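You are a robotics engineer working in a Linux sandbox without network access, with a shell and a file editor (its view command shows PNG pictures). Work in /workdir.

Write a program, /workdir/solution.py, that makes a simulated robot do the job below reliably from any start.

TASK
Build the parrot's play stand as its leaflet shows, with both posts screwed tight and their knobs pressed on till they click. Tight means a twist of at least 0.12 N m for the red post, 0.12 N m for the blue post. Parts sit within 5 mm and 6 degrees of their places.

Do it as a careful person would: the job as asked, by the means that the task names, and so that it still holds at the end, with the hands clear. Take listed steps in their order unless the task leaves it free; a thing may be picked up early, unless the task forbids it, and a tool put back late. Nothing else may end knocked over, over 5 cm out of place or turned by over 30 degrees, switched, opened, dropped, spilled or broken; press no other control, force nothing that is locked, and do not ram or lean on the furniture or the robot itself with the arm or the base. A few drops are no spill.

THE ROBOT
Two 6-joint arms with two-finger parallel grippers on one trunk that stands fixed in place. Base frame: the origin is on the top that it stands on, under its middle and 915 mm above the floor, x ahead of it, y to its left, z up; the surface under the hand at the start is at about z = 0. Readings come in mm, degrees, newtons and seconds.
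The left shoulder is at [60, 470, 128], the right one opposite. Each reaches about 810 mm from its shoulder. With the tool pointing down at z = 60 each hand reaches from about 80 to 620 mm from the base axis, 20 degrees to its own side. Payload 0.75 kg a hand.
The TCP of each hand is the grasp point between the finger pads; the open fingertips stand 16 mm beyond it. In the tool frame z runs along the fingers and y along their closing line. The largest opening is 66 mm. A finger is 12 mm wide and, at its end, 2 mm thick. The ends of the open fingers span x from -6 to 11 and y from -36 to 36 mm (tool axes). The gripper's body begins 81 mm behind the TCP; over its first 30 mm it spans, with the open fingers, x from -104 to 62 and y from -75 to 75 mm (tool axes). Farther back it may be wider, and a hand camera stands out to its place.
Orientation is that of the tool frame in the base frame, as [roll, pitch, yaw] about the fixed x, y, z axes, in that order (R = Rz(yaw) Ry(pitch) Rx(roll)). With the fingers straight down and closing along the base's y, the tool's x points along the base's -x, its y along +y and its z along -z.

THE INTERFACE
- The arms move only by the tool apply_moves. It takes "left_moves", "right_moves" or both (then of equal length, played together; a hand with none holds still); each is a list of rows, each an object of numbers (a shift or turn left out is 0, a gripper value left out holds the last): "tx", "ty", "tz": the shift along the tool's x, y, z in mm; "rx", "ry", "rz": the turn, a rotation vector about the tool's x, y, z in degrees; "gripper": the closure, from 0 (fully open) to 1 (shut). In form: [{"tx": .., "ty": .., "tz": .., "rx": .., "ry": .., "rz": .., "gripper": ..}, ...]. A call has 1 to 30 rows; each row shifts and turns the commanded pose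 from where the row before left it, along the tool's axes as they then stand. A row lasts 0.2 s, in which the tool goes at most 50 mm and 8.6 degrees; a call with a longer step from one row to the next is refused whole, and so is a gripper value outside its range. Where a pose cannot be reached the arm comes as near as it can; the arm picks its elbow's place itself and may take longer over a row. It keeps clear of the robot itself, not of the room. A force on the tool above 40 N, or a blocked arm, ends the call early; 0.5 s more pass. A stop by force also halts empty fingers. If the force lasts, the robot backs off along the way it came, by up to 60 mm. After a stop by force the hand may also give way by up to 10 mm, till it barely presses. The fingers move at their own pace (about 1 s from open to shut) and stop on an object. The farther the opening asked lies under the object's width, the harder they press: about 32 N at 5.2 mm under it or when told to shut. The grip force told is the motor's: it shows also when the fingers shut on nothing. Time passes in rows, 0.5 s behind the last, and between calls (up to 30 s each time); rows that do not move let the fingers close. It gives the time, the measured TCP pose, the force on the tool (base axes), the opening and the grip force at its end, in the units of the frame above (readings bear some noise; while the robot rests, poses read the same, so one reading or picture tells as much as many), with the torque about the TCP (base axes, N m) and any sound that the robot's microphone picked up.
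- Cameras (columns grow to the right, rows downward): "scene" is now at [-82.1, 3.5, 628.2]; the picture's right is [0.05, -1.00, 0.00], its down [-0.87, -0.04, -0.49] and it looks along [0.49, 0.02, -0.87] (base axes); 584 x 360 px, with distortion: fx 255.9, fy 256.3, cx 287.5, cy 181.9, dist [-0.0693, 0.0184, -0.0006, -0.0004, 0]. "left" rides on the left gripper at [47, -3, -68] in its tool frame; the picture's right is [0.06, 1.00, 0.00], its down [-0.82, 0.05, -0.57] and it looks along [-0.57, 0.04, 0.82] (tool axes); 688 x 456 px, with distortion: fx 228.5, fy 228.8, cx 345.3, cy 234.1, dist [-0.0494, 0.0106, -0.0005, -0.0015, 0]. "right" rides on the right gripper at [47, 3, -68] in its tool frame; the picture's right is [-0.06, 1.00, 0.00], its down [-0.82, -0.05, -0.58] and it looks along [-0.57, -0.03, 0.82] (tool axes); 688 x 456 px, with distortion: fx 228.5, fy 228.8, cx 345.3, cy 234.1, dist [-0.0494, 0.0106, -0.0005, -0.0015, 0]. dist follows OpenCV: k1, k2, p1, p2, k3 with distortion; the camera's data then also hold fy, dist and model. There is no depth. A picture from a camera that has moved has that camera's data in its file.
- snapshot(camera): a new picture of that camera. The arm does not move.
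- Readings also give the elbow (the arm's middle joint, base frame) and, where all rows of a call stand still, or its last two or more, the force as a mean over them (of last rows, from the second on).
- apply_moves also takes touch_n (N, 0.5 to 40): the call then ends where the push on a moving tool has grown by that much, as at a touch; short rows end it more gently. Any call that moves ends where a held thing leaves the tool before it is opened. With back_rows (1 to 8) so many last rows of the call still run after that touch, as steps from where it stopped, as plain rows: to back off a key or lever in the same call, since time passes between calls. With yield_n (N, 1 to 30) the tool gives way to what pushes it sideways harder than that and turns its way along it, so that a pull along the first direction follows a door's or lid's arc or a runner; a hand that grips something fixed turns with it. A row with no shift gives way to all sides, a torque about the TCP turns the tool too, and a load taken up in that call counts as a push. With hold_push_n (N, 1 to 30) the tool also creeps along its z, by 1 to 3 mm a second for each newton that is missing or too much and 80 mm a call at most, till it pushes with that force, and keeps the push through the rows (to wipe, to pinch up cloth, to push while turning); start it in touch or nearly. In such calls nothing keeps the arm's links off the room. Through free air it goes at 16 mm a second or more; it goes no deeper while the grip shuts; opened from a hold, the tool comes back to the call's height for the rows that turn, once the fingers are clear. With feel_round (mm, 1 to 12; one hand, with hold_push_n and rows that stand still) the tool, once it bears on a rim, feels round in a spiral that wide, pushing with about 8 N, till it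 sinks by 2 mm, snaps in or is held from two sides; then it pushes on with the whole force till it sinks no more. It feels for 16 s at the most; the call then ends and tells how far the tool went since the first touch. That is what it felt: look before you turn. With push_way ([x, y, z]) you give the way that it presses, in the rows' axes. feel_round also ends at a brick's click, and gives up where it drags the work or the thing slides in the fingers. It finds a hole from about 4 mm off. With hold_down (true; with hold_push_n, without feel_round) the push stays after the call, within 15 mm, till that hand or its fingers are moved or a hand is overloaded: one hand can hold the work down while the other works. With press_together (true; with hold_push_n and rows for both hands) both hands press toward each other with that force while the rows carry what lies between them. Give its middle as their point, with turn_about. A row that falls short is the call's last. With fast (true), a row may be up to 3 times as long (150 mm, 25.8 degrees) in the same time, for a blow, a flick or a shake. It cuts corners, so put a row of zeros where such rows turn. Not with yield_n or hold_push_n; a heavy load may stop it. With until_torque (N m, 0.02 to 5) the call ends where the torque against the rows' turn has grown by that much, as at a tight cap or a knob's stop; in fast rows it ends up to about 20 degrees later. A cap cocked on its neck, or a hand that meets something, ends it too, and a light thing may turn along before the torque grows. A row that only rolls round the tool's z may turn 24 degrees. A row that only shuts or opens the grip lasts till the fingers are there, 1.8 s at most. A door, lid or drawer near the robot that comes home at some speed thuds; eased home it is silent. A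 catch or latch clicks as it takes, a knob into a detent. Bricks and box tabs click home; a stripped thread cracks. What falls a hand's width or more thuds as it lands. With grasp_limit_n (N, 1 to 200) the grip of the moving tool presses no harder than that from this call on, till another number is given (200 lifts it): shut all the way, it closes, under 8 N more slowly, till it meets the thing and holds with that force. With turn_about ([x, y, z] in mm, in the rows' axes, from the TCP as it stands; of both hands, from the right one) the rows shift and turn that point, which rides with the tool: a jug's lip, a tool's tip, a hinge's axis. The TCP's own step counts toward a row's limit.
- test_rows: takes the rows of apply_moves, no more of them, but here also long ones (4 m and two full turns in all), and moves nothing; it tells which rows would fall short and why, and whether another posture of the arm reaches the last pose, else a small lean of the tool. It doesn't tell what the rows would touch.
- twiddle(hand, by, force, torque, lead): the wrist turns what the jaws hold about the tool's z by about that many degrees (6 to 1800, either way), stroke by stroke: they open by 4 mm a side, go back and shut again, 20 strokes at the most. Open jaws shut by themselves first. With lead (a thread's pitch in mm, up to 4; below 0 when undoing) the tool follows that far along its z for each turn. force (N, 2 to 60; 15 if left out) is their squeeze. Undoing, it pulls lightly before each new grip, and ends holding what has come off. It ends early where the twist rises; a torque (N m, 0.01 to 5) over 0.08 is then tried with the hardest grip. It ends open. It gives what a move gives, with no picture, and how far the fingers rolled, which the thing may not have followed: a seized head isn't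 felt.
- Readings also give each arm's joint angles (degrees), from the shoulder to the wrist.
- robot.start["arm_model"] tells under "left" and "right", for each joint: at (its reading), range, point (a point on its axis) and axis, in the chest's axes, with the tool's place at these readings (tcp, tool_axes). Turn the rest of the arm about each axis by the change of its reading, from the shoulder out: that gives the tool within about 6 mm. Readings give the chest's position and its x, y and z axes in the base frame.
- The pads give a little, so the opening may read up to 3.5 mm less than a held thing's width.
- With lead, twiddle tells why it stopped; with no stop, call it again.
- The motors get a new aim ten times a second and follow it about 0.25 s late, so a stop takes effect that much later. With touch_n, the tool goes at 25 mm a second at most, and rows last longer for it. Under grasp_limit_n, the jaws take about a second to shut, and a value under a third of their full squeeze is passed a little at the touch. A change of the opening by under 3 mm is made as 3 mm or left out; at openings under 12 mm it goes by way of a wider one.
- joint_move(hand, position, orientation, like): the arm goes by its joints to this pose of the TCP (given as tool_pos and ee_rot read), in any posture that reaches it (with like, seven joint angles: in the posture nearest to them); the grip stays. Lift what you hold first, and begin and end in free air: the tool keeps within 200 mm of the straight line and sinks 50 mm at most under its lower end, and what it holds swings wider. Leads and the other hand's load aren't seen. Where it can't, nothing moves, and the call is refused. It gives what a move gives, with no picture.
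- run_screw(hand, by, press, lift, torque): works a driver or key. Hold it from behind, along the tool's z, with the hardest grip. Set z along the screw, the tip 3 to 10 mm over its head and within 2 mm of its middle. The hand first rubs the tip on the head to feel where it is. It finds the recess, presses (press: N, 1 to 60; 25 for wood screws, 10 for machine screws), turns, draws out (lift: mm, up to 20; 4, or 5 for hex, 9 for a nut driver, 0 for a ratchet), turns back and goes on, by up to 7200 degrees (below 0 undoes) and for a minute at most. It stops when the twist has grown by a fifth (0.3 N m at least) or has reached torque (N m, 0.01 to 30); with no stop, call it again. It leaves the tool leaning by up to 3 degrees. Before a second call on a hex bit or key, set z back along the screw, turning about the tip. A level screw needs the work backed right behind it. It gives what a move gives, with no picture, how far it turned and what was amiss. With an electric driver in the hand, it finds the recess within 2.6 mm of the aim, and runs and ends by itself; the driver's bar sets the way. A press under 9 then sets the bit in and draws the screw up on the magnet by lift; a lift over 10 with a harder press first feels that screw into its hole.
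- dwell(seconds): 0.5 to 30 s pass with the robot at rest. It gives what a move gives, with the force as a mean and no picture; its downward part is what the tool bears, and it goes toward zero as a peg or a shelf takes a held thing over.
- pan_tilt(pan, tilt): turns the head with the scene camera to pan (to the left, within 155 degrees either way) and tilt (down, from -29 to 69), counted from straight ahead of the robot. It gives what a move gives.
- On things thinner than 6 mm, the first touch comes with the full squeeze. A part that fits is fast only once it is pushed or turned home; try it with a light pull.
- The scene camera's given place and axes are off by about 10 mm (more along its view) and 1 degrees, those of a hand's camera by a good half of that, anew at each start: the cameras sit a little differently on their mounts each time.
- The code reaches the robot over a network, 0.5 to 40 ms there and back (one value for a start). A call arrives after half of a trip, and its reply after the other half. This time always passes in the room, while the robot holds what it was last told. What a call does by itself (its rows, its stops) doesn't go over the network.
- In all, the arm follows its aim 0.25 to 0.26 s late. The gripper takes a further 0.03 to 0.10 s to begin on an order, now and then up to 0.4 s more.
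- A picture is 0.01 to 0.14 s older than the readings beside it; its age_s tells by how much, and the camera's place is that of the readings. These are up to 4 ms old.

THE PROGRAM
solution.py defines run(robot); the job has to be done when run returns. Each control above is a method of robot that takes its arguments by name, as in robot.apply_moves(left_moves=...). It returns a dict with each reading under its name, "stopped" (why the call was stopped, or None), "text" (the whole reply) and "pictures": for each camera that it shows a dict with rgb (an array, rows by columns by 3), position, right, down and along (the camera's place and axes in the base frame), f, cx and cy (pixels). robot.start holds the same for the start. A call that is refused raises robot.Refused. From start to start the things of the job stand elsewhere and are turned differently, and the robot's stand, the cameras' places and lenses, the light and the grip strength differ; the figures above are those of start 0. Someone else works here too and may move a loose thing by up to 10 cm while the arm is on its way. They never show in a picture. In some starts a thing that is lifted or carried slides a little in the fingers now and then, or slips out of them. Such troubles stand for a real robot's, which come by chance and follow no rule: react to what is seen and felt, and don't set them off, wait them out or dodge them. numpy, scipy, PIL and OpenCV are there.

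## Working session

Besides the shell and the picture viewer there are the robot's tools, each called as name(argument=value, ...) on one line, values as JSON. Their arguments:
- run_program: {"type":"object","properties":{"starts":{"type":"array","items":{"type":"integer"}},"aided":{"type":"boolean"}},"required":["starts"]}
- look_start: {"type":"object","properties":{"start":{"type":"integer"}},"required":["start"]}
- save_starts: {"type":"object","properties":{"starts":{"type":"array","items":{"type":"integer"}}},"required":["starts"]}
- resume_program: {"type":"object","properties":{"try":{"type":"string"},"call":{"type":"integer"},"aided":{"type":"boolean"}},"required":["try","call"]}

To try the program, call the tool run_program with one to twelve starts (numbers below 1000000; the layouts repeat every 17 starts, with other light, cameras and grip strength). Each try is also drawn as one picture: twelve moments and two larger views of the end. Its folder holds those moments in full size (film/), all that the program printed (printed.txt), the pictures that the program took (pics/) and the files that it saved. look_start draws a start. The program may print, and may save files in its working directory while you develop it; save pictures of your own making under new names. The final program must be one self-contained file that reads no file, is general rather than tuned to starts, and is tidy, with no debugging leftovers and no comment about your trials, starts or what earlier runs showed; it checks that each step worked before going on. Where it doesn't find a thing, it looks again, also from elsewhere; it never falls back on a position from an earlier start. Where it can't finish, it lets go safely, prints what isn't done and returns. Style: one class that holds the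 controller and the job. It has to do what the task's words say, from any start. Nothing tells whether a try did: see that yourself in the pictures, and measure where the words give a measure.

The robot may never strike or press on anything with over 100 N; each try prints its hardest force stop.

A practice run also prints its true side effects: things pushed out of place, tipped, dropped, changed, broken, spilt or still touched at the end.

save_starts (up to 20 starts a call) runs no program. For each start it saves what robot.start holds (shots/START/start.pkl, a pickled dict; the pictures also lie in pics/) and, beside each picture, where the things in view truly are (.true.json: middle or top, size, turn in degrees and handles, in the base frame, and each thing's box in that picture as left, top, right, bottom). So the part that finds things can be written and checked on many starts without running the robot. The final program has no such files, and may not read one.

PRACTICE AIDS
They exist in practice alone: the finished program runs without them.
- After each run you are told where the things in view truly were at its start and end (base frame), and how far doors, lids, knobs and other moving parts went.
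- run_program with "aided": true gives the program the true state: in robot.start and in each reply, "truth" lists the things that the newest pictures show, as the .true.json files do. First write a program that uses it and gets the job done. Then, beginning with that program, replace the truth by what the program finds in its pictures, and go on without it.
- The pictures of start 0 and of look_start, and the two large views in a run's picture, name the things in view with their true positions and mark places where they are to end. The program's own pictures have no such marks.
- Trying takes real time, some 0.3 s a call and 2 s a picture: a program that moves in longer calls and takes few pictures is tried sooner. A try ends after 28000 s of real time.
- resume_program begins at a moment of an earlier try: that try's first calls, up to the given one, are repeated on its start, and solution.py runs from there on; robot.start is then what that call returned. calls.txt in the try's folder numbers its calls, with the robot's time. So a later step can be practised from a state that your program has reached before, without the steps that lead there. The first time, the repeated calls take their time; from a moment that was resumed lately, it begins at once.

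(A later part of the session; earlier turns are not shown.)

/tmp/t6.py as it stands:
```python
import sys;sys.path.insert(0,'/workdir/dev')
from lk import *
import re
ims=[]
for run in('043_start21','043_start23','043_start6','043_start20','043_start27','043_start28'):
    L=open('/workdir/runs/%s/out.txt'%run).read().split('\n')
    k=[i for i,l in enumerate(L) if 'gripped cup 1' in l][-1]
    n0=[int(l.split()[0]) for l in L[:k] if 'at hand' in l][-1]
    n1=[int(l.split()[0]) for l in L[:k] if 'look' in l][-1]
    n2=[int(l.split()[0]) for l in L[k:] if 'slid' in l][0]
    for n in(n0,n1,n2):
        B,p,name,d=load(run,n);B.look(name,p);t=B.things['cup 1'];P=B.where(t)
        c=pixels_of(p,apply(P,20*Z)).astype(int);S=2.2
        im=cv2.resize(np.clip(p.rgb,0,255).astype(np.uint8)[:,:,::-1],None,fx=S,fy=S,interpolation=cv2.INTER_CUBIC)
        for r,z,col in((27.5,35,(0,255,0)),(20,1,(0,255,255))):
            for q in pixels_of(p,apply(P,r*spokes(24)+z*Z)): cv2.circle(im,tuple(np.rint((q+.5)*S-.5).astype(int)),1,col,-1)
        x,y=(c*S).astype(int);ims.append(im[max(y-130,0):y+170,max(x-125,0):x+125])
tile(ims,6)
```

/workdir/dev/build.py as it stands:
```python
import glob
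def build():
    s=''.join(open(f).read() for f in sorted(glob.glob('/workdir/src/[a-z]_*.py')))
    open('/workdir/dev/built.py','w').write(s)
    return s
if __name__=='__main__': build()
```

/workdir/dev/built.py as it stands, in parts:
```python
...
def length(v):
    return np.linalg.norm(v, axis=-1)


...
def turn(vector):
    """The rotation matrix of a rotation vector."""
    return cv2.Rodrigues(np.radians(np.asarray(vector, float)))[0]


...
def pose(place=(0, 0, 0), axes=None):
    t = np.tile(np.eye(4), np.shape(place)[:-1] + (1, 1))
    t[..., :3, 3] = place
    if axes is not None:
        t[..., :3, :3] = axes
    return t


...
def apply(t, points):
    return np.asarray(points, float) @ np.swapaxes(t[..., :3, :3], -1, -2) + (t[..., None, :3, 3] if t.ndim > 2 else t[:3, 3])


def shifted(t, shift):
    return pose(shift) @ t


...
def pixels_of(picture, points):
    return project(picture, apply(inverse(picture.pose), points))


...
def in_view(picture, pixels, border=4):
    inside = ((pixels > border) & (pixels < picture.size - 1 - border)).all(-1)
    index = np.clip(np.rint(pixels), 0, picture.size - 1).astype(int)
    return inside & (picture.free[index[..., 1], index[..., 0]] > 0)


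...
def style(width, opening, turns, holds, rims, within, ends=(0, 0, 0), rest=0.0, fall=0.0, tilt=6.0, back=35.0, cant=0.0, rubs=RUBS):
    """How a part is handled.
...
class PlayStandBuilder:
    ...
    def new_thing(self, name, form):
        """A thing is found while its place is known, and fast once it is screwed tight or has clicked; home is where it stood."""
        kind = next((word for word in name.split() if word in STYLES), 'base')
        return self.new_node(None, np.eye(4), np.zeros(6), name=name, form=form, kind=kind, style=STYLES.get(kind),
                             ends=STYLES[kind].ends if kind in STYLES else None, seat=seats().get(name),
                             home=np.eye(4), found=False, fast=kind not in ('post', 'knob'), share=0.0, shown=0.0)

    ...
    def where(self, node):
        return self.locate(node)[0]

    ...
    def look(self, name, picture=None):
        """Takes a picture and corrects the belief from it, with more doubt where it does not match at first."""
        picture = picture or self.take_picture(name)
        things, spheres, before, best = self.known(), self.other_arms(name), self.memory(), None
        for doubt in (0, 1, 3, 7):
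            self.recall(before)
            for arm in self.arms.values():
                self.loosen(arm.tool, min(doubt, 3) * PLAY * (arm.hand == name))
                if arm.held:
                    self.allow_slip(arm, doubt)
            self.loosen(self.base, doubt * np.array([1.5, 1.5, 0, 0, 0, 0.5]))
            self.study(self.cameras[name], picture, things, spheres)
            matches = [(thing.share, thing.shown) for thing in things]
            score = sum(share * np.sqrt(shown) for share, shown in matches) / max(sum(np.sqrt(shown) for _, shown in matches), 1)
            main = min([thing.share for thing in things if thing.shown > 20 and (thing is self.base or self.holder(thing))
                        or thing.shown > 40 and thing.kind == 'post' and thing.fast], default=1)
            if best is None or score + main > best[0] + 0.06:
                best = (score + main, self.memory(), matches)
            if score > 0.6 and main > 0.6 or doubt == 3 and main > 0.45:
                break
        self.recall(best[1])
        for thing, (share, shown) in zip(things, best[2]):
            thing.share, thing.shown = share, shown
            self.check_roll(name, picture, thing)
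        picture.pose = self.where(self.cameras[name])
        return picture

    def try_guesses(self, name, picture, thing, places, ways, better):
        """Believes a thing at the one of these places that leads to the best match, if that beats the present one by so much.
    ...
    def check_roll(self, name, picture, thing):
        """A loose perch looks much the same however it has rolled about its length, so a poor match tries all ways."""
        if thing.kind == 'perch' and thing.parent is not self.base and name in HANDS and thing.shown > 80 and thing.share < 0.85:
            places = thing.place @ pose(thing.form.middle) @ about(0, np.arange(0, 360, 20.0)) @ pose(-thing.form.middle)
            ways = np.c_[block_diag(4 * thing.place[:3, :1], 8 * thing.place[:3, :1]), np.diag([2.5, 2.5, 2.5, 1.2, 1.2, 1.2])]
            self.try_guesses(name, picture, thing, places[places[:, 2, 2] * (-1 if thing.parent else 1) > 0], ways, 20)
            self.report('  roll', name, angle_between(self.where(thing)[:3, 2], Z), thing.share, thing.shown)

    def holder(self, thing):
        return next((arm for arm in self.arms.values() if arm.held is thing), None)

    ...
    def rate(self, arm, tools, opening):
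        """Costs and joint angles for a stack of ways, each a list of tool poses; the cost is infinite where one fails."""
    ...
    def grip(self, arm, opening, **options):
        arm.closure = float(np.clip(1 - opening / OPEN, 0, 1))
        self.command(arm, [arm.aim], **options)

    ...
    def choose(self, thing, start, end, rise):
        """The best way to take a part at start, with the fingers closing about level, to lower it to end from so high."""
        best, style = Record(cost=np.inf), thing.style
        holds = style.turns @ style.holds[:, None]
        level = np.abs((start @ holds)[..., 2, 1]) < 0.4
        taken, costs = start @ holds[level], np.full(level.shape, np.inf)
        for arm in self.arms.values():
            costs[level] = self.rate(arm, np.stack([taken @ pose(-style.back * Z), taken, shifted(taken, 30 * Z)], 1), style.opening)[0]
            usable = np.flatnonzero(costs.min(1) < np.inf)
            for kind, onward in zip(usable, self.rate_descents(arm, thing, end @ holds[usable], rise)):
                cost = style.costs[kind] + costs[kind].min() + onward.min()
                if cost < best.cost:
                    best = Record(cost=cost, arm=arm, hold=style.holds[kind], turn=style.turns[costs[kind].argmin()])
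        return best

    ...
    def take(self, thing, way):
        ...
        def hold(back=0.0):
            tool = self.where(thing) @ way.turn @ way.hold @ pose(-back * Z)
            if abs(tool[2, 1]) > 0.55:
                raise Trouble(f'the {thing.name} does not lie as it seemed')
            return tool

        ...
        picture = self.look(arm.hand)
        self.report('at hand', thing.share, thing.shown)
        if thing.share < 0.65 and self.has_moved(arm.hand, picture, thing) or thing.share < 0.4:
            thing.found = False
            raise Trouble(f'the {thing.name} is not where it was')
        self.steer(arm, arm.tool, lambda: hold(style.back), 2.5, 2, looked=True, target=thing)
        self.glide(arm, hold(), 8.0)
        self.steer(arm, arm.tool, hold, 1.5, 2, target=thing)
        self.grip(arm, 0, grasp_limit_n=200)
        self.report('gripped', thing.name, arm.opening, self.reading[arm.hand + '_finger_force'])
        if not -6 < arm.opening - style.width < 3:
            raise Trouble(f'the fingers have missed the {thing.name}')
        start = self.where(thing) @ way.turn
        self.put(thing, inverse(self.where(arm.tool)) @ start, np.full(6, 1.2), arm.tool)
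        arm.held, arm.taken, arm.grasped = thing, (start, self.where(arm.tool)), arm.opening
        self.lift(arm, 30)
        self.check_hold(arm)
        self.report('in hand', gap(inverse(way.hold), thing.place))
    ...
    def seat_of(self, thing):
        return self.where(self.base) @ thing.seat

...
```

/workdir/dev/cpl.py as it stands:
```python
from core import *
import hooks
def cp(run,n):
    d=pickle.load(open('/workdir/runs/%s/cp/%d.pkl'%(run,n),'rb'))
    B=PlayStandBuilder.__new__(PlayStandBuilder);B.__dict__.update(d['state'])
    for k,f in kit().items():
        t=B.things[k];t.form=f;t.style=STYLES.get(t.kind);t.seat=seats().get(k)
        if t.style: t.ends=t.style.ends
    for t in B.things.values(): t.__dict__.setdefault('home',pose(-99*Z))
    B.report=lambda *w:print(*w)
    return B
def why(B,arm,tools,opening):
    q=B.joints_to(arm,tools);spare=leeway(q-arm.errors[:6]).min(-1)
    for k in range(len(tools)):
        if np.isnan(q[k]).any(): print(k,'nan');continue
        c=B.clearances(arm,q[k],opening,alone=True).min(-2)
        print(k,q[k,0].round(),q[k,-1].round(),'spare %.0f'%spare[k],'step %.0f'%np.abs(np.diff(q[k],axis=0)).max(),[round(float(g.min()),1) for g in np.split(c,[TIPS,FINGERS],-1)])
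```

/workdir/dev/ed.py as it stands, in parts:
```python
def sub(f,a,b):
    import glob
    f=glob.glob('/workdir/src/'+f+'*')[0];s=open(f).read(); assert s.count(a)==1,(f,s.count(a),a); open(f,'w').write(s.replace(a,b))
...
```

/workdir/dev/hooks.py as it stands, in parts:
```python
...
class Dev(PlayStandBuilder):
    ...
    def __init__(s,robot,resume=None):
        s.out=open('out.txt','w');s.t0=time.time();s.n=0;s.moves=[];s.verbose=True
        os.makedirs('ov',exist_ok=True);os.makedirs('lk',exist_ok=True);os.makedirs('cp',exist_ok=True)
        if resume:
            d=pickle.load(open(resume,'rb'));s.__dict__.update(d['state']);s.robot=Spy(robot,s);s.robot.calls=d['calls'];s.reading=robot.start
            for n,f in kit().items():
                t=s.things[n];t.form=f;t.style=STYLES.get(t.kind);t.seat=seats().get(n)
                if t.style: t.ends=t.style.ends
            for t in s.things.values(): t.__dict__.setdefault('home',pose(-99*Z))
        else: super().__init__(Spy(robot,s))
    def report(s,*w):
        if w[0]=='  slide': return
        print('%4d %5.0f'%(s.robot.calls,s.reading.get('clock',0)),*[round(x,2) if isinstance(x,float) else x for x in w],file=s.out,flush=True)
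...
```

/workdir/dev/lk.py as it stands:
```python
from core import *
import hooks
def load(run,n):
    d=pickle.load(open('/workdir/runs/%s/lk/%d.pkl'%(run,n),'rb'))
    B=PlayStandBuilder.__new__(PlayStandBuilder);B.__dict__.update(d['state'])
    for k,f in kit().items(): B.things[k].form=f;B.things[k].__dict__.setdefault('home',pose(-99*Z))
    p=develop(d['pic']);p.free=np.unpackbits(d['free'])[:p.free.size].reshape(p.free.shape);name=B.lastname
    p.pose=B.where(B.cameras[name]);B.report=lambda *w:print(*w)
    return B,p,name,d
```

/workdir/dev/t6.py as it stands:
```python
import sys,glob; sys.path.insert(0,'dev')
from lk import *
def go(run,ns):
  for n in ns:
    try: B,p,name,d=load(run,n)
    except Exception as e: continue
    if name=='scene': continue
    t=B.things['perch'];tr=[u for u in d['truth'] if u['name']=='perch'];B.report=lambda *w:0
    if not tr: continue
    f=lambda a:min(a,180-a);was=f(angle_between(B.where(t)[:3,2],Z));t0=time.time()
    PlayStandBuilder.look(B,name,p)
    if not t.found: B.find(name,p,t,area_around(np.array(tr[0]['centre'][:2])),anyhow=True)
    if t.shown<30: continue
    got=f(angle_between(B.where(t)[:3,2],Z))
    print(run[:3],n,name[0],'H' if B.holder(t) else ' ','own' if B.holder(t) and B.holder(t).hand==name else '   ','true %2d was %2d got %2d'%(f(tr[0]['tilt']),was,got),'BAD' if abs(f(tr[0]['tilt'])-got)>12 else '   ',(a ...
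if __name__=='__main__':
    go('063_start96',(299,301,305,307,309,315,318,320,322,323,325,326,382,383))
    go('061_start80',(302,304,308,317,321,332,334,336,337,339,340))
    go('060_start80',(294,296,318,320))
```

```bash
cd /workdir; cat > dev/t10.py <<'EOF'
import pickle,numpy as np
res=pickle.load(open('dev/t9.pkl','rb'))
for r in res:
    R=np.array(r['R']);ok=R[R[:,3]>.6]
    if not len(ok): 
        if abs(r['was']-r['true'])>12: print(r['run'],r['n'],r['name'],r['held'],'true %d was %d NONE'%(r['true'],r['was']))
        continue
    b=ok[ok[:,2].argmax()]
    wrongbefore=abs(r['was']-r['true'])>12;wrongbest=abs(b[1]-r['true'])>12
    same=R[np.abs(R[:,1]-r['was'])<10];ms=same[:,2].max() if len(same) else -99
    if wrongbefore or (wrongbest and b[2]>r['m0']+5):
        print(r['run'],r['n'],r['name'],r['held'],'true %2d was %2d best %2d'%(r['true'],r['was'],b[1]),'W' if wrongbefore else ' ','B' if wrongbest else ' ','m0 %4d refit0 %4d same %4d best %4d (share %.2f shown %d) gain %3d / %3d'%(r['m0'],R[0,2],ms,b[2],b[3],b[4],b[2]-r['m0'],b[2]-max(r['m0'],R[0,2])))
EOF
python3 dev/t10.py
```

```text
063_start96 301 left None true 37 was 89 best 37 W   m0   48 refit0   79 same   51 best  142 (share 0.88 shown 188) gain  94 /  63
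063_start96 305 left None true 37 was 89 best 36 W   m0   80 refit0  103 same  110 best  138 (share 0.96 shown 149) gain  58 /  35
063_start96 307 left None true 37 was 89 best 39 W   m0   51 refit0   40 same   40 best  141 (share 0.98 shown 149) gain  90 /  90
063_start96 309 left None true 37 was 89 best 35 W   m0    8 refit0   43 same   43 best  126 (share 0.96 shown 137) gain 117 /  82
063_start96 315 left None true 37 was 89 best 35 W   m0    2 refit0  -10 same   33 best  119 (share 0.94 shown 136) gain 117 / 117
063_start96 318 left left true 21 was 89 best 22 W   m0   18 refit0   24 same   24 best  107 (share 0.95 shown 119) gain  89 /  83
063_start96 320 left left true 69 was  0 best 71 W   m0   41 refit0   42 same   42 best   77 (share 0.82 shown 120) gain  35 /  34
063_start96 322 left left true 69 was  0 best 71 W   m0   54 refit0   47 same   47 best   76 (share 0.82 shown 119) gain  22 /  22
063_start96 323 right left true 69 was  0 best 67 W   m0   68 refit0   70 same   70 best  135 (share 0.86 shown 187) gain  66 /  64
063_start96 325 left left true 69 was  0 best 69 W   m0   32 refit0   27 same   27 best   65 (share 0.77 shown 121) gain  33 /  33
063_start96 326 right left true 69 was  0 best 66 W   m0   54 refit0   61 same   61 best  129 (share 0.85 shown 184) gain  75 /  68
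063_start96 383 right left true 62 was  6 best 62 W   m0   90 refit0   92 same  102 best  148 (share 0.88 shown 193) gain  58 /  56
061_start80 304 left None true 90 was  4 best 85 W   m0   59 refit0  102 same  102 best  161 (share 0.96 shown 174) gain 102 /  59
061_start80 308 left None true 90 was  3 best 89 W   m0    0 refit0   32 same   32 best  118 (share 0.89 shown 152) gain 117 /  85
061_start80 317 left None true 90 was  3 best 81 W   m0   65 refit0   68 same   68 best   80 (share 0.73 shown 171) gain  14 /  11
061_start80 321 left None true 90 was  3 best 87 W   m0   66 refit0  113 same  113 best  139 (share 0.96 shown 150) gain  72 /  25
061_start80 332 left left true 90 was  1 best 88 W   m0   34 refit0   39 same   39 best   76 (share 0.83 shown 116) gain  42 /  37
061_start80 334 left left true 89 was  0 best 88 W   m0   28 refit0   22 same   22 best   56 (share 0.74 shown 118) gain  27 /  27
061_start80 336 left left true 89 was  0 best 89 W   m0   26 refit0   22 same   22 best   56 (share 0.74 shown 116) gain  30 /  30
061_start80 339 left left true 89 was  0 best 87 W   m0   22 refit0   41 same  -99 best   88 (share 0.89 shown 114) gain  66 /  47
065_start96 328 left None true 90 was  4 best 89 W   m0   72 refit0  104 same  104 best  132 (share 0.89 shown 169) gain  59 /  27
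065_start96 352 left None true 90 was  4 best 85 W   m0   20 refit0   46 same   46 best  100 (share 0.80 shown 166) gain  79 /  53
067_start103 219 right None true  0 was  0 best 20   B m0   56 refit0   80 same  -99 best   80 (share 0.94 shown 90) gain  23 /   0
067_start103 220 left None true  0 was 21 best  3 W   m0   38 refit0   64 same  -99 best   94 (share 0.96 shown 102) gain  55 /  30
067_start104 38 right None true  0 was  3 best 16   B m0  -11 refit0   29 same  -99 best   29 (share 0.62 shown 125) gain  40 /   0
067_start104 40 left None true  0 was 17 best  1 W   m0   33 refit0   87 same  -99 best   87 (share 0.96 shown 95) gain  54 /   0
067_start104 41 right None true  0 was  1 best 14   B m0   -6 refit0   24 same  -16 best   24 (share 0.64 shown 84) gain  30 /   0
067_start105 127 right None true  0 was  0 best 17   B m0   75 refit0   80 same   80 best   80 (share 0.83 shown 120) gain   5 /   0
067_start105 288 left None true  0 was  0 best 79   B m0   64 refit0   64 same   65 best   89 (share 0.92 shown 106) gain  25 /  25
067_start105 296 left None true  0 was 77 best  2 W   m0   36 refit0   36 same   36 best   93 (share 0.75 shown 183) gain  57 /  56
067_start105 300 left None true  0 was  0 best 80   B m0   37 refit0   51 same   51 best   65 (share 0.83 shown 100) gain  27 /  13
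067_start105 308 left None true  0 was 72 best  2 W   m0   55 refit0   59 same   59 best   97 (share 0.76 shown 183) gain  41 /  37
067_start105 312 left None true  0 was  0 best 66   B m0   54 refit0   65 same   65 best   83 (share 0.91 shown 103) gain  29 /  18
067_start105 320 left None true  0 was 64 best  3 W   m0   69 refit0   71 same   71 best   90 (share 0.75 shown 183) gain  20 /  19
067_start106 279 right None true  0 was  0 best 19   B m0   54 refit0   54 same   54 best   68 (share 0.85 shown 97) gain  14 /  14
067_start107 51 right None true  0 was  0 best 33   B m0  -15 refit0  -12 same  -12 best   29 (share 0.68 shown 83) gain  45 /  41
067_start107 54 left None true  0 was 32 best  1 W   m0   24 refit0   79 same   20 best   81 (share 0.90 shown 102) gain  56 /   2
067_start107 218 right None true  0 was  0 best 16   B m0  -14 refit0   20 same  -24 best   22 (share 0.66 shown 72) gain  37 /   2
067_start107 222 right None true  0 was 15 best 20 W B m0    5 refit0   48 same   48 best   48 (share 0.75 shown 95) gain  42 /   0
067_start107 231 right None true  0 was 19 best  1 W   m0   44 refit0  118 same  -99 best  118 (share 1.00 shown 118) gain  74 /   0
067_start110 224 right None true  0 was  0 best 20   B m0   70 refit0   79 same   79 best   98 (share 0.95 shown 109) gain  27 /  18
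067_start110 280 left None true  0 was 18 best  1 W   m0   53 refit0  114 same  -99 best  124 (share 0.97 shown 131) gain  71 /   9
067_start110 282 left None true  0 was  1 best 55   B m0   90 refit0   93 same   93 best   99 (share 0.92 shown 119) gain   9 /   6
067_start110 284 left None true  0 was  1 best 53   B m0   64 refit0   79 same   79 best   81 (share 0.87 shown 109) gain  17 /   1
067_start110 286 left None true  0 was  0 best 52   B m0   63 refit0   72 same   72 best   74 (share 0.85 shown 107) gain  10 /   1
067_start110 314 left left true  0 was  2 best 72   B m0   63 refit0   64 same   64 best   75 (share 0.94 shown 84) gain  11 /  10
067_start111 238 right None true  0 was  0 best 23   B m0   76 refit0   85 same   85 best   98 (share 0.90 shown 124) gain  22 /  12
067_start111 290 left None true  0 was 23 best  2 W   m0   77 refit0  120 same  -99 best  120 (share 0.95 shown 134) gain  42 /   0
067_start111 317 left left true  1 was  0 best 58   B m0   22 refit0   22 same   22 best   27 (share 0.67 shown 81) gain   5 /   5
067_start111 320 left left true  1 was  0 best 64   B m0   18 refit0   23 same   23 best   26 (share 0.66 shown 83) gain   7 /   2
067_start114 78 right None true  0 was  0 best 31   B m0   25 refit0   23 same   23 best   37 (share 0.66 shown 120) gain  12 /  12
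067_start114 319 right None true  0 was  0 best 22   B m0   19 refit0   12 same   13 best   34 (share 0.69 shown 87) gain  14 /  14
067_start114 400 right left true  1 was  0 best 13   B m0   61 refit0   61 same   61 best   77 (share 0.84 shown 113) gain  16 /  16
```

```bash
cd /workdir; cat > dev/t11.py <<'EOF'
import sys; sys.path.insert(0,'dev')
from lk import *
res=pickle.load(open('dev/t9.pkl','rb'))
for r in res:
    R=np.array(r['R']);ok=R[R[:,3]>.6]
    if not len(ok): continue
    b=ok[ok[:,2].argmax()]
    W=abs(r['was']-r['true'])>12;Bd=abs(b[1]-r['true'])>12
    if W or (Bd and b[2]>r['m0']+10):
        B,p,name,d=load(r['run'],r['n']);t=B.things['perch'];e=apply(B.where(t),t.ends+9*Z)
        px=pixels_of(p,e);dist=length(e-p.pose[:3,3]);o=np.argsort(dist)
        print(r['run'],r['n'],name[0],str(r['held'])[0],'W' if W else ' ','B' if Bd else ' ','gain %3d / %3d'%(b[2]-r['m0'],b[2]-max(r['m0'],R[0,2])),in_view(p,px)[o].astype(int),dist[o].round())
EOF
python3 dev/t11.py; grep -n "def in_view" -A8 src/*.py
```

```text
063_start96 301 l N W   gain  94 /  63 [1 1] [338. 378.]
063_start96 305 l N W   gain  58 /  35 [0 1] [140. 241.]
063_start96 307 l N W   gain  90 /  90 [0 1] [ 97. 216.]
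063_start96 309 l N W   gain 117 /  82 [0 1] [ 72. 196.]
063_start96 315 l N W   gain 117 / 117 [0 1] [ 73. 197.]
063_start96 318 l l W   gain  89 /  83 [0 1] [ 73. 195.]
063_start96 320 l l W   gain  35 /  34 [0 1] [ 73. 194.]
063_start96 322 l l W   gain  22 /  22 [0 1] [ 71. 194.]
063_start96 323 r l W   gain  66 /  64 [1 1] [192. 282.]
063_start96 325 l l W   gain  33 /  33 [0 1] [ 78. 186.]
063_start96 326 r l W   gain  75 /  68 [1 1] [197. 295.]
063_start96 383 r l W   gain  58 /  56 [1 1] [202. 291.]
061_start80 304 l N W   gain 102 /  59 [1 1] [341. 362.]
061_start80 308 l N W   gain 117 /  85 [0 1] [169. 224.]
061_start80 317 l N W   gain  14 /  11 [1 1] [334. 377.]
061_start80 321 l N W   gain  72 /  25 [0 1] [167. 226.]
061_start80 332 l l W   gain  42 /  37 [0 1] [102. 177.]
061_start80 334 l l W   gain  27 /  27 [0 1] [103. 176.]
061_start80 336 l l W   gain  30 /  30 [0 1] [103. 176.]
061_start80 339 l l W   gain  66 /  47 [0 1] [105. 173.]
065_start96 328 l N W   gain  59 /  27 [1 1] [333. 390.]
065_start96 352 l N W   gain  79 /  53 [1 1] [314. 403.]
067_start103 219 r N   B gain  23 /   0 [0 0] [201. 217.]
067_start103 220 l N W   gain  55 /  30 [1 0] [337. 339.]
067_start104 38 r N   B gain  40 /   0 [1 1] [313. 376.]
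067_start104 40 l N W   gain  54 /   0 [0 1] [164. 185.]
067_start104 41 r N   B gain  30 /   0 [1 1] [313. 379.]
067_start105 288 l N   B gain  25 /  25 [0 1] [111. 230.]
067_start105 296 l N W   gain  57 /  56 [1 1] [343. 374.]
067_start105 300 l N   B gain  27 /  13 [0 1] [112. 232.]
067_start105 308 l N W   gain  41 /  37 [1 1] [345. 374.]
067_start105 312 l N   B gain  29 /  18 [0 1] [112. 231.]
067_start105 320 l N W   gain  20 /  19 [1 1] [345. 376.]
067_start106 279 r N   B gain  14 /  14 [0 1] [230. 264.]
067_start107 51 r N   B gain  45 /  41 [1 1] [332. 344.]
067_start107 54 l N W   gain  56 /   2 [1 0] [261. 290.]
067_start107 218 r N   B gain  37 /   2 [1 0] [196. 203.]
067_start107 222 r N W B gain  42 /   0 [0 1] [205. 221.]
067_start107 231 r N W   gain  74 /   0 [0 0] [118. 132.]
067_start110 224 r N   B gain  27 /  18 [0 1] [185. 246.]
067_start110 280 l N W   gain  71 /   9 [0 1] [120. 238.]
067_start110 284 l N   B gain  17 /   1 [0 1] [ 58. 199.]
067_start110 286 l N   B gain  10 /   1 [0 1] [ 57. 200.]
067_start110 314 l l   B gain  11 /  10 [0 1] [ 46. 218.]
067_start111 238 r N   B gain  22 /  12 [0 0] [118. 131.]
067_start111 290 l N W   gain  42 /   0 [0 1] [116. 246.]
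067_start114 78 r N   B gain  12 /  12 [1 1] [460. 529.]
067_start114 319 r N   B gain  14 /  14 [1 0] [215. 282.]
067_start114 400 r l   B gain  16 /  16 [0 0] [233. 251.]
src/d_vision.py:69:def in_view(picture, pixels, border=4):
src/d_vision.py-70-    inside = ((pixels > border) & (pixels < picture.size - 1 - border)).all(-1)
src/d_vision.py-71-    index = np.clip(np.rint(pixels), 0, picture.size - 1).astype(int)
src/d_vision.py-72-    return inside & (picture.free[index[..., 1], index[..., 0]] > 0)
src/d_vision.py-73-
src/d_vision.py-74-
src/d_vision.py-75-def blank_fingers(picture, mount, opening):
src/d_vision.py-76-    """Marks the pixels that the camera's own fingers cover."""
src/d_vision.py-77-    corners = np.array([(-38, 9.8, -80), (-2.4, 0, 16), (8, 0, 17), (8, 2.5, 15), (17, 23, -33), (20, 60, -37), (20, 120, -50)])
```

```bash
cd /workdir; cat dev/ed.py; python3 - <<'EOF'
import sys; sys.path.insert(0,'dev')
from ed import *
sub('f',"""            thing.share, thing.shown = share, shown
            self.check_roll(name, picture, thing)
""","""            thing.share, thing.shown = share, shown
            if thing.handled:
                self.check_roll(name, picture, thing)
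""")
sub('f',"""            self.try_guesses(name, picture, thing, places[places[:, 2, 2] * (-1 if thing.parent else 1) > 0], ways, 20)
""","""            facing, better = (-1, 20) if self.holder(thing) else (1, 35)
            self.try_guesses(name, picture, thing, places[places[:, 2, 2] * facing > 0], ways, better)
""")
sub('f',"""home=np.eye(4), found=False, fast""","""home=np.eye(4), found=False, handled=False, fast""")
sub('i',"""        self.grip(arm, 0, grasp_limit_n=200)
        self.report('gripped'""","""        thing.handled = True
        self.grip(arm, 0, grasp_limit_n=200)
        self.report('gripped'""")
sub('i',"""        level = np.abs((start @ holds)[..., 2, 1]) < 0.4
        taken, costs = start @ holds[level], np.full(level.shape, np.inf)
        for arm in self.arms.values():
            costs[level] = self.rate(arm, np.stack([taken @ pose(-style.back * Z), taken, shifted(taken, 30 * Z)], 1), style.opening)[0]
""","""        slants = np.abs((start @ holds)[..., 2, 1])
        level = slants < 0.4
        taken, costs = start @ holds[level], np.full(level.shape, np.inf)
        ways = np.stack([taken @ pose(-style.back * Z), taken, shifted(taken, 30 * Z)], 1)
        for arm in self.arms.values():
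            costs[level] = self.rate(arm, ways, style.opening)[0] + 12 * np.maximum(slants[level] - 0.08, 0)
""")
EOF
sed -i "s/B.things\[k\].__dict__.setdefault('home',pose(-99\*Z))/B.things[k].__dict__.setdefault('home',pose(-99*Z));B.things[k].__dict__.setdefault('handled',True)/" dev/lk.py
sed -i "s/t.__dict__.setdefault('home',pose(-99\*Z))/t.__dict__.setdefault('home',pose(-99*Z));t.__dict__.setdefault('handled',False)/" dev/cpl.py dev/hooks.py
python3 dev/build.py; python3 dev/t6.py | cut -c1-120; grep -n "'way perch\|way perch" runs/067*/out.txt | cut -c1-120
```

```text
def sub(f,a,b):
    import glob
    f=glob.glob('/workdir/src/'+f+'*')[0];s=open(f).read(); assert s.count(a)==1,(f,s.count(a),a); open(f,'w').write(s.replace(a,b))
def method(f,name,text):
    """Replaces a method or function by text (empty: removes it)."""
    import glob,re
    f=glob.glob('/workdir/src/'+f+'*')[0];s=open(f).read()
    m=re.search(r'^( *)def %s\('%name,s,re.M) if not re.search(r'^(    |)def %s\('%name,s,re.M) else re.search(r'^(    |)def %s\('%name,s,re.M)
    ind=len(m.group(1));e=re.search(r'\n+(?= {0,%d}[^ \n])|\n*\Z'%ind,s[m.end():])
    open(f,'w').write(s[:m.start()]+text.strip('\n')+s[m.end()+e.start():] if text else s[:m.start()]+s[m.end()+e.end():])
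063 299 l       true 37 was  8 got 30     [-3. -0. -0.] 0.90 1.0s
063 301 l       true 37 was 89 got 37     [-4. -2. -2.] 0.88 0.5s
063 305 l       true 37 was 89 got 36     [ 6. -4. -5.] 0.96 0.6s
063 307 l       true 37 was 89 got 39     [ 3. -4. -3.] 0.98 0.6s
063 309 l       true 37 was 89 got 35     [ 2. -3. -1.] 0.96 1.0s
063 315 l       true 37 was 89 got 35     [ 2. -3.  0.] 0.94 1.1s
063 318 l H own true 21 was 89 got 22     [ 1. -4.  2.] 0.95 1.4s
063 320 l H own true 69 was  0 got 71     [-0. -8.  2.] 0.82 1.0s
063 322 l H own true 69 was  0 got 71     [-1. -8.  2.] 0.82 0.8s
063 323 r H     true 69 was  0 got 67     [-1. -2.  0.] 0.86 1.3s
063 325 l H own true 69 was  0 got 69     [-1. -4.  0.] 0.77 0.8s
063 326 r H     true 69 was  0 got 66     [-1. -2. -0.] 0.85 0.7s
063 382 l H own true 62 was 10 got  7 BAD [ 1. -3.  1.] 0.60 0.9s
063 383 r H     true 62 was  7 got 62     [-1. -1.  0.] 0.88 0.7s
061 302 l       true 90 was 68 got 85     [ 1.  0. -0.] 0.91 0.8s
061 304 l       true 90 was  2 got 85     [ 1.  0. -0.] 0.96 0.7s
061 308 l       true 90 was  2 got 89     [ 1.  0. -0.] 0.89 0.7s
061 317 l       true 90 was  3 got  3 BAD [25. -2. -4.] 0.68 0.5s
061 321 l       true 90 was  3 got 87     [17. -1. -7.] 0.96 0.5s
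061 332 l H own true 90 was  3 got 88     [15. -0. -4.] 0.83 1.2s
061 334 l H own true 89 was  0 got 88     [15.  1. -3.] 0.74 1.3s
061 336 l H own true 89 was  0 got 89     [14.  2. -2.] 0.74 1.4s
061 337 r H     true 89 was  0 got  1 BAD [21.  3.  0.] 0.90 0.8s
061 339 l H own true 89 was  0 got 87     [11.  1. -2.] 0.89 0.7s
061 340 r H     true 89 was  0 got  0 BAD [21.  3.  0.] 0.94 0.3s
060 294 l       true  0 was  3 got  0     [ 2. -0.  0.] 0.81 0.8s
060 296 l       true  0 was  0 got  0     [ 2. -0.  0.] 0.74 0.5s
060 318 l       true  0 was  5 got  0     [ 2. -0.  0.] 0.77 1.2s
060 320 l       true  0 was  0 got  0     [ 2. -0.  0.] 0.74 0.9s
runs/067_start103/out.txt:299: 271   382 way perch 3.38 left [-3.11 -1.68 17.64]
runs/067_start104/out.txt:311: 278   377 way perch 1.83 right [ 5.43  1.45 16.46]
runs/067_start105/out.txt:297: 270   415 way perch 2.12 right [ 2.5   3.37 17.34]
runs/067_start105/out.txt:332: 285   446 way perch 3.46 left [-3.11 -1.68 17.64]
runs/067_start105/out.txt:345: 297   472 way perch 3.63 left [-3.11 -1.68 17.64]
runs/067_start105/out.txt:358: 309   498 way perch 3.64 left [-3.11 -1.68 17.64]
runs/067_start105/out.txt:371: 321   524 way perch 3.55 left [-3.11 -1.68 17.64]
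runs/067_start106/out.txt:318: 281   365 way perch 1.62 right [ 2.5  -3.37 17.34]
runs/067_start107/out.txt:304: 286   417 way perch 2.71 right [ 2.5   3.37 17.34]
runs/067_start108/out.txt:298: 276   391 way perch 1.97 right [ 2.5   3.37 17.34]
runs/067_start109/out.txt:309: 287   381 way perch 1.97 right [ 2.5   3.37 17.34]
runs/067_start110/out.txt:297: 276   385 way perch 3.19 left [-3.11 -3.3  17.17]
runs/067_start110/out.txt:328: 304   436 way perch 4.19 left [-28.11   0.    17.81]
runs/067_start111/out.txt:316: 286   391 way perch 3.09 left [-3.11 -3.3  17.17]
runs/067_start112/out.txt:349: 334   478 way perch 2.0 right [ 2.5   3.37 17.34]
runs/067_start113/out.txt:280: 265   373 way perch 3.48 right [27.5   3.37 17.34]
runs/067_start114/out.txt:443: 384   604 way perch 1.15 left [ 2.5   1.72 17.83]
```

```bash
cd /workdir; cat > dev/t12.py <<'EOF'
import sys,glob; sys.path.insert(0,'dev')
from cpl import *
for f in sorted(glob.glob('runs/067_*/out.txt')):
    run=f.split('/')[1];n=[int(l.split()[0]) for l in open(f) if 'DONE green ring' in l][0]
    B=cp(run,n);t=B.things['perch'];t0=time.time();w=B.choose(t,B.where(t),B.seat_of(t),t.style.rise)
    print(run,round(w.cost,2),w.arm.hand,w.hold[:3,3].round(1),'slant %.2f'%(B.where(t)@w.turn@w.hold)[2,1],'%.1fs'%(time.time()-t0))
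EOF
python3 dev/t12.py
```

```text
067_start103 3.96 left [-53.1   0.   17.8] slant -0.06 0.2s
067_start104 3.18 right [ 5.4  1.5 16.5] slant -0.19 0.3s
067_start105 4.14 left [-28.1   0.   17.8] slant 0.00 0.3s
067_start106 4.05 left [ 5.4 -1.5 16.5] slant 0.18 0.3s
067_start107 3.97 left [-28.1   0.   17.8] slant 0.00 0.3s
067_start108 3.45 right [-0.7 -1.8 18.1] slant 0.19 0.3s
067_start109 4.3 left [-28.1   0.   17.8] slant -0.01 0.3s
067_start110 3.21 left [-3.1 -3.3 17.2] slant 0.05 0.2s
067_start111 3.08 left [-3.1 -3.3 17.2] slant -0.03 0.3s
067_start112 3.93 left [-28.1   0.   17.8] slant -0.00 0.3s
067_start113 3.96 left [-28.1   0.   17.8] slant -0.01 0.3s
067_start114 2.45 left [ 2.5  1.7 17.8] slant -0.19 0.4s
```

```bash
cd /workdir; ls shots | wc -l; ls -d runs/*start64*; python3 - <<'EOF'
import glob,pickle,numpy as np
rows=[]
for f in sorted(glob.glob('shots/*/start.pkl')):
    d=pickle.load(open(f,'rb'))
    for c,p in d['pictures'].items():
        im=np.asarray(p['rgb']);rows.append((float((im.min(2)>250).mean()),float(np.median(im)),f.split('/')[1],c))
rows.sort(reverse=True)
for r in rows[:14]: print('%.2f %3d %s %s'%r)
rows.sort(key=lambda r:r[1])
for r in rows[:5]: print('%.2f %3d %s %s'%r)
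EOF
grep -v "  look\|  miss" $(ls -d runs/*start64* | tail -1)/out.txt | cut -c1-170 | head -50
```

```text
137
0.34 219 14 scene
0.14 177 12 left
0.06 189 10 scene
0.05  80 8 left
0.02 194 8 scene
0.02  90 7 left
0.02 163 5 left
0.01 175 9 scene
0.01 168 11 left
0.01 103 2 left
0.01 102 9 left
0.01 187 5 scene
0.01  92 14 left
0.01 185 10 right
0.05  80 8 left
0.00  89 3 left
0.02  90 7 left
0.01  92 14 left
0.00  94 4 leftls: cannot access 'runs/*start64*': No such file or directory
ls: cannot access 'runs/*start64*': No such file or directory
grep: /out.txt: No such file or directory
```

```bash
cd /workdir; cat src/h_survey.py; cat src/d_vision.py
```

```text
    # ------------------------------------------------------------ finding the parts

    def survey(self):
        """Finds every part, and learns how each arm and camera lies to its readings."""
        for arm in self.arms.values():
            self.park(arm)
        picture = self.take_picture('scene')
        self.find('scene', picture, self.base)
        for name, thing in self.things.items():
            if name.split()[0] in HUES:
                self.find('scene', picture, thing)
        for hand, spots in SURVEY_SPOTS.items():
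            match = 0
            for spot in spots:
                picture = self.view(self.arms[hand], spot)
                if picture and spot is spots[0]:
                    self.find(hand, picture, self.base, afresh=not self.base.found)
                if picture:
                    self.look(hand, picture)
                    match = max(match, self.base.share)
                    for thing in self.things.values():
                        if not thing.found and thing is not self.base:
                            self.find(hand, picture, thing, area_around(spot))
            self.park(self.arms[hand])
            if match < 0.3 and not self.arms[hand].calibrated:
                raise Trouble(f'the {hand} camera shows neither the base nor its own fingers clearly')
        for thing in self.things.values():
            if not thing.found:
                with suppress(Trouble):
                    self.search(thing, WORK_AREA.mean(0))
            thing.home = self.where(thing)
        self.surveying = False

    def look_at(self, spot, distance=370.0):
        """Looks down on a spot with each free hand that can, the nearer one first; yields the hand and its picture."""
        for hand in sorted(HANDS, key=lambda hand: length(SHOULDERS[hand][:2] - spot)):
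            if not self.arms[hand].held:
                self.park(self.other(self.arms[hand]))
                picture = self.view(self.arms[hand], spot, distance)
                if picture:
                    yield hand, self.look(hand, picture)

    def is_there(self, thing):
        """Tells whether a close look shows a thing where it is believed to be."""
        self.loosen(thing, (1.5, 1.5, 0, 0, 0, turnable(thing.form, thing.place)))
        distance = 370 if self.surveying else 230 + thing.form.radius
        for hand, picture in self.look_at(apply(self.where(thing), thing.form.middle)[:2], distance):
            if thing.share > 0.55 and thing.shown > 10:
                return True
        return False

    def search(self, thing, around):
        """Looks for a thing, standing or fallen: around a spot, from the head, and then ever farther from the spot."""
        def views():
            for hand, picture in self.look_at(around):
                yield hand, picture, area_around(around)
            for arm in self.arms.values():
                self.park(arm)
            yield 'scene', self.look('scene'), WORK_AREA
            grid = lattice((100, 350), np.arange(-500, 501, 200), [0])[:, :2]
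            for spot in grid[np.argsort(length(grid - around))]:
                for hand, picture in islice(self.look_at(spot), 1):
                    yield hand, picture, area_around(spot)

        thing.found = False
        for name, picture, area in views():
            thing.found = self.find(name, picture, thing, area, anyhow=not self.surveying) and self.is_there(thing)
            if thing.found:
                return
        raise Trouble(f'the {thing.name} is nowhere to be seen')


# ---------------------------------------------------------------- pictures

# Hue angle (from, to) and saturation (from, to) of each paint in the plane of log(R/G) and log(G/B).
PAINTS = {'wood': (42, 88, 0.1, 0.66), 'red': (-16, 11, 0.45, 9), 'blue': (-142, -98, 0.3, 9),
          'green': (112, 158, 0.28, 9), 'yellow': (69, 100, 0.47, 9), 'orange': (15, 52, 0.48, 9)}


def ramp(value, middle, width):
    return np.clip((value - middle) / width + 0.5, 0, 1)


def camera_pose(data):
    return pose(data['position'], Rotation.from_matrix(np.array([data['right'], data['down'], data['along']]).T).as_matrix())


def develop(data):
    """A picture with its lens, its camera's pose as read, and its colours set against the white."""
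    rgb = np.asarray(data['rgb'], np.float32)
    soft = cv2.GaussianBlur(rgb, (0, 0), 0.7)
    log = np.log(soft + 10)
    a, b = log[..., 0] - log[..., 1], log[..., 1] - log[..., 2]
    pale = (soft.min(2) > 100) & (soft.max(2) < 252)
    white = np.zeros(2)
    for reach in (0.2, 0.12, 0.08):
        near = pale & (np.hypot(a - white[0], b - white[1]) < reach)
        if near.sum() > 1500:
            white = np.array([np.median(a[near]), np.median(b[near])])
    a, b = a - white[0], b - white[1]
    return Record(rgb=soft, light=log.mean(2), hue=np.degrees(np.arctan2(b, a)), strength=np.hypot(a, b),
                  focal=np.array([data['f'], data.get('fy', data['f'])]), centre=np.array([data['cx'], data['cy']]),
                  lens=np.array(data.get('dist', np.zeros(5)), float), size=np.array(rgb.shape[1::-1]),
                  pose=camera_pose(data), free=np.ones(rgb.shape[:2], np.uint8), maps={})


def paint_map(picture, hue):
    """How much each pixel looks like that paint, from 0 to 1.  In a glare, paints look paler and yellower."""
    if hue not in picture.maps:
        a0, a1, s0, s1 = PAINTS[hue]
        brightness = picture.rgb.max(2)
        glare = ramp(brightness, 220, 60)
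        strength = picture.strength / (1 - 0.3 * glare)
        picture.maps[hue] = (ramp(picture.hue, a0, 10) * ramp(picture.hue - 22 * glare, a1, -10) * ramp(strength, s0, 0.5 * s0)
                             * ramp(strength, s1, -0.2) * ramp(brightness, 45, 25)).astype(np.float32)
    return picture.maps[hue]


def project(picture, points):
    """The pixels of points in the camera's frame; what lies behind the camera comes out far off."""
    k1, k2, p1, p2, k3 = picture.lens
    depth = np.maximum(points[..., 2], 1e-3)
    x, y = np.clip(points[..., 0] / depth, -3, 3), np.clip(points[..., 1] / depth, -3, 3)
    r2 = x * x + y * y
    radial = 1 + np.minimum(r2, 4) * (k1 + np.minimum(r2, 4) * (k2 + np.minimum(r2, 4) * k3))
    return np.stack([x * radial + 2 * p1 * x * y + p2 * (r2 + 2 * x * x),
                     y * radial + p1 * (r2 + 2 * y * y) + 2 * p2 * x * y], -1) * picture.focal + picture.centre


def pixels_of(picture, points):
    return project(picture, apply(inverse(picture.pose), points))


def sample(image, pixels):
    pixels = pixels.astype(np.float32)
    return cv2.remap(image, pixels[..., 0], pixels[..., 1], cv2.INTER_LINEAR, borderMode=cv2.BORDER_REPLICATE)


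def in_view(picture, pixels, border=4):
    inside = ((pixels > border) & (pixels < picture.size - 1 - border)).all(-1)
    index = np.clip(np.rint(pixels), 0, picture.size - 1).astype(int)
    return inside & (picture.free[index[..., 1], index[..., 0]] > 0)


def blank_fingers(picture, mount, opening):
    """Marks the pixels that the camera's own fingers cover."""
    corners = np.array([(-38, 9.8, -80), (-2.4, 0, 16), (8, 0, 17), (8, 2.5, 15), (17, 23, -33), (20, 60, -37), (20, 120, -50)])
    covered = np.zeros_like(picture.free)
    for sign in BOTH:
        pixels = project(picture, apply(inverse(mount), (corners + opening / 2 * Y) * [1, sign, 1]))
        pixels = np.vstack([pixels, picture.centre + [sign * 900, 500], [pixels[0, 0], picture.centre[1] + 500]])
        cv2.fillPoly(covered, [np.rint(pixels).astype(np.int32)], 1)
    picture.free[cv2.dilate(covered, np.ones((7, 7))) > 0] = 0


def visible_marks(picture, scene, spheres):
    """The contour points of the things in scene, a list of (shape, pose), that nothing hides."""
    eye = picture.pose[:3, 3]
    rows = []
    for owner, (form, place) in enumerate(scene):
        c = contour(form, apply(inverse(place), eye))
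        rows.append(np.c_[apply(place, c[:, 0:3]), c[:, 3:6] @ place[:3, :3].T, c[:, 6:9] @ place[:3, :3].T, c[:, 9:11],
                          np.full(len(c), owner), apply(place, c[:, 11:])])
    rows = np.vstack(rows)
    rows = rows[((rows[:, :3] - eye) @ picture.pose[:3, 2] > 12) & in_view(picture, pixels_of(picture, rows[:, :3]))]
    hidden = behind_spheres(spheres, eye, rows[:, :3])
    for owner, (form, place) in enumerate(scene):
        middle = apply(place, form.middle) - eye
        near = np.flatnonzero(~hidden & (length(cross(unit(rows[:, :3] - eye), middle)) < form.radius))
        back = inverse(place)
        for solid in form.solids if len(near) else ():
            hidden[near] |= hides(solid, apply(back, eye), apply(back, rows[near, 12:]), np.where(rows[near, 11] == owner, -0.7, 0.6))
    rows = rows[~hidden]
    points = rows[:, :3]
    pixels = pixels_of(picture, points)
    slopes = np.stack([(pixels_of(picture, points + 0.1 * axis) - pixels) / 0.1 for axis in (X, Y, Z)], 2)
    along, outward = (slopes @ rows[:, 3:6, None])[..., 0], (slopes @ rows[:, 6:9, None])[..., 0]
    normals = unit(along)[:, ::-1] * [1, -1]
    normals *= np.sign((outward * normals).sum(1, keepdims=True))
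    return Record(points=points, pixels=pixels, normals=normals, slopes=(normals[:, :, None] * slopes).sum(1),
                  hues=rows[:, 9].astype(int), owners=rows[:, 11].astype(int),
                  weights=np.minimum(length(along) * rows[:, 10] / 2.5, 1.0))


def find_edges(picture, marks, reaches):
    """Searches across each mark, as far as its reach, for its edge: the offset in pixels and whether there was one."""
    offsets = np.arange(-np.ceil(reaches.max()) - 3, np.ceil(reaches.max()) + 3.1, 0.5)
    grid = marks.pixels[:, None] + offsets[:, None] * marks.normals[:, None]
    along = marks.normals[:, None, ::-1] * [1, -1]
    colours = (sample(picture.rgb, grid) + sample(picture.rgb, grid + along) + sample(picture.rgb, grid - along)) / 3
    slope = np.zeros(grid.shape[:2])
    slope[:, 1:-1] = length(colours[:, 2:] - colours[:, :-2])
    fits = np.zeros(grid.shape[:2])
    for index in np.unique(marks.hues):
        rows, hue = marks.hues == index, HUES[index]
        values = sample(paint_map(picture, hue) if hue in PAINTS else picture.light, grid[rows])
        inner, outer = np.roll(values, 4, 1), np.roll(values, -4, 1)
        if hue in PAINTS:
            fits[rows] = inner * (1 - 0.7 * outer) * np.minimum(slope[rows] / 14, 1) * ramp(slope[rows], 40, 200)
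        elif hue == 'steel':
            fits[rows] = np.minimum(slope[rows] / 60, 1)
        else:
            fits[rows] = np.minimum((outer - inner) / (1.2 if hue == 'dark' else 1.0), 1)
    peak = (slope >= np.roll(slope, 1, 1)) & (slope > np.roll(slope, -1, 1)) & (np.abs(offsets) <= reaches[:, None])
    fits *= peak & (fits > 0.1) & in_view(picture, grid, 2)
    best = np.argmax(fits * np.exp(-(offsets / reaches[:, None]) ** 2), 1)
    rows = np.arange(len(best))
    found = fits[rows, best] > 0
    best = np.clip(best, 1, len(offsets) - 2)
    left, middle, right = slope[rows, best - 1], slope[rows, best], slope[rows, best + 1]
    fine = np.clip(0.5 * (left - right) / np.minimum(left - 2 * middle + right, -1e-6), -0.5, 0.5)
    return offsets[best] + 0.5 * fine, found


def top_view(picture, hue, xs, ys, height):
    """What shows at each spot of a level: a paint, or for 'rim k' an edge across the k-th of twelve directions."""
    pixels = pixels_of(picture, lattice(xs, ys, [height])).reshape(len(xs), len(ys), 2)
    seen = in_view(picture, pixels)
    if hue in PAINTS:
        return sample(paint_map(picture, hue), pixels) * seen
    down, right = np.gradient(cv2.GaussianBlur(sample(picture.light, pixels), (0, 0), 0.6), xs[1] - xs[0])
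    way = spokes(24)[int(hue.split()[1])]
    across, along = np.abs(down * way[0] + right * way[1]), np.abs(down * way[1] - right * way[0])
    return cv2.dilate(np.clip((across - 1.5 * along) / 0.04, 0, 1).astype(np.float32), np.ones((2, 2))) * seen


def likely_places(picture, form, lie, floor, low, high, cell=2.0):
    """Where between the corners low and high a shape may lie so on a floor: (score up to 1, pose), best first."""
    lie = shifted(lie, floor * Z)
    rim = int(max(np.abs(apply(lie, points)[:, :2]).max() for points, _, _ in form.probes) * 1.5 / cell) + 1
    span = int(15 / cell)
    xs, ys = [np.arange(a - (rim + span) * cell, b + (rim + span) * cell, cell) for a, b in zip(low, high)]
    size = np.array([len(xs), len(ys)]) - 2 * rim
    best, best_yaw, views = np.full(size, -9.0), np.zeros(size), {}
    for yaw in np.arange(0, max(form.period if lie[2, 2] > 0.9 else 360 * turnable(form, lie), 1), 4.0):
        score = np.zeros(size, np.float32)
        for points, hue, weight in form.probes:
            for x, y, z in apply(about(2, yaw) @ lie, points).round(1):
                if (hue, z) not in views:
                    views[hue, z] = top_view(picture, hue, xs, ys, z).astype(np.float32)
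                i, j = rim + round(x / cell), rim + round(y / cell)
                score += np.float32(weight / len(points)) * views[hue, z][i:i + size[0], j:j + size[1]]
        best_yaw[score > best] = yaw
        best = np.maximum(best, score)
    best = best / sum(max(weight, 0) for _, _, weight in form.probes)
    smooth = cv2.GaussianBlur(best, (0, 0), 0.8)
    peaks = (smooth >= cv2.dilate(smooth, np.ones((2 * span + 1, 2 * span + 1)))) & (best > 0.2)
    peaks = np.argwhere(peaks[span:-span, span:-span]) + span
    return sorted(((best[i, j], flat(xs[i + rim], ys[j + rim], 0, best_yaw[i, j]) @ lie) for i, j in peaks),
                  key=lambda found: -found[0])
```

```bash
cd /workdir; ls shots | tr '\n' ' ' | cut -c1-600; echo; ls shots/5000 shots/14; ls runs | tr '\n' ' ' | cut -c1-1500
```

```text
0 1 10 11 12 13 14 15 16 2 3 4 5 5000 5001 5002 5003 5004 5005 5006 5007 5008 5009 5010 5011 5012 5013 5014 5015 5016 5017 5018 5019 5020 5021 5022 5023 5024 5025 5026 5027 5028 5029 5030 5031 5032 5033 5034 5035 5036 5037 5038 5039 5040 5041 5042 5043 5044 5045 5046 5047 5048 5049 5050 5051 5052 5053 5054 5055 5056 5057 5058 5059 5060 5061 5062 5063 5064 5065 5066 5067 5068 5069 5070 5071 5072 5073 5074 5075 5076 5077 5078 5079 5080 5081 5082 5083 5084 5085 5086 5087 5088 5089 5090 5091 5092 5093 5094 5095 5096 5097 5098 5099 6 64 7 76 77 78 79 8 80 81 82 83 84 85 86 87 88 89 9 90 91 92 93 94

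shots/14:
pics
start.pkl

shots/5000:
pics
002_start1 003_start1 004_start1 005_start2 005_start3 005_start4 005_start7 006_start2 007_start2 008_start2 009_start2 010_start1 011_start1 012_start1 013_start1 014_start1 015_start1 016_start1 017_start1 018_start1 019_start1 020_start1 021_start1 022_start1 023_start1 024_start1 025_start1 026_start1 027_start1 028_start1 029_start1 030_start1 031_start1 032_start1 033_start1 034_start1 035_start1 036_start0 036_start12 036_start2 036_start4 037_start4 038_start4 039_start2 039_start4 040_start4 041_start4 042_start17 042_start29 042_start3 042_start5 042_start6 042_start7 043_start18 043_start19 043_start20 043_start21 043_start23 043_start25 043_start26 043_start27 043_start28 043_start6 044_start35 044_start41 045_start41 046_start36 046_start38 059_start80 059_start88 059_start89 059_start97 060_start80 061_start80 062_start80 063_start100 063_start101 063_start102 063_start90 063_start91 063_start92 063_start93 063_start94 063_start95 063_start96 063_start98 063_start99 064_start96 065_start96 066_start96 067_start103 067_start104 067_start105 067_start106 067_start107 067_start108 067_start109 067_start110 067_start111 067_start112 067_start113 067_start114 
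```

look_start(start=64)

```text
clock: 0.0
left_tool_pos: [396.4, 470.2, 281.6]
left_ee_rot: [179.9, -1.1, 179.9]
left_contact_force: [-0.8, -0.5, -0.6]
left_torque: [-0.01, 0.01, -0.02]
left_opening: 66.1
left_finger_force: 0.1
left_joint angles: [0.0, -2.8, 0.0, 83.1, -0.1, 100.9, -0.1]
left_elbow: [105.0, 470.1, 431.0]
right_tool_pos: [335.2, -305.4, 288.0]
right_ee_rot: [-179.6, -0.9, -179.8]
right_contact_force: [1.0, 1.4, 0.0]
right_torque: [0.01, -0.02, 0.03]
right_opening: 66.1
right_finger_force: 0.1
right_joint angles: [30.8, -5.7, 0.0, 85.1, 0.2, 101.6, 30.6]
right_elbow: [85.0, -455.0, 432.1]
chest position: [-0.0, -0.1, 127.8]
chest axes: [[1.0, -0.0002, 0.0], [0.0002, 1.0, 0.0], [0.0, 0.0, 1.0]]
head pan, tilt: [-7.2, 54.5]
pictures: runs/068_start64/pics/000_scene.png, runs/068_start64/pics/000_right.png, runs/068_start64/pics/000_left.png
```

```bash
cd /workdir; ls shots/5000/pics shots/64/pics; python3 - <<'EOF'
import glob,cv2,numpy as np
rows=[]
for f in sorted(glob.glob('shots/*/pics/*.png')):
    im=cv2.imread(f);rows.append((float((im.min(2)>248).mean()),float(np.median(im)),f))
rows.sort(reverse=True)
print(len(rows))
for r in rows[:12]: print('%.2f %3d %s'%r)
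ims=[cv2.resize(cv2.imread(r[2]),(516,342)) for r in rows[:6]]
cv2.imwrite('dev/c.png',np.vstack([np.hstack(ims[:3]),np.hstack(ims[3:])]))
EOF
```

```text
shots/5000/pics:

shots/64/pics:
51
0.36 219 shots/14/pics/000_scene.png
0.15 177 shots/12/pics/000_left.png
0.08 189 shots/10/pics/000_scene.png
0.07  80 shots/8/pics/000_left.png
0.03 194 shots/8/pics/000_scene.png
0.02  90 shots/7/pics/000_left.png
0.02 163 shots/5/pics/000_left.png
0.02 175 shots/9/pics/000_scene.png
0.02 168 shots/11/pics/000_left.png
0.01 103 shots/2/pics/000_left.png
0.01 187 shots/5/pics/000_scene.png
0.01 102 shots/9/pics/000_left.png
```

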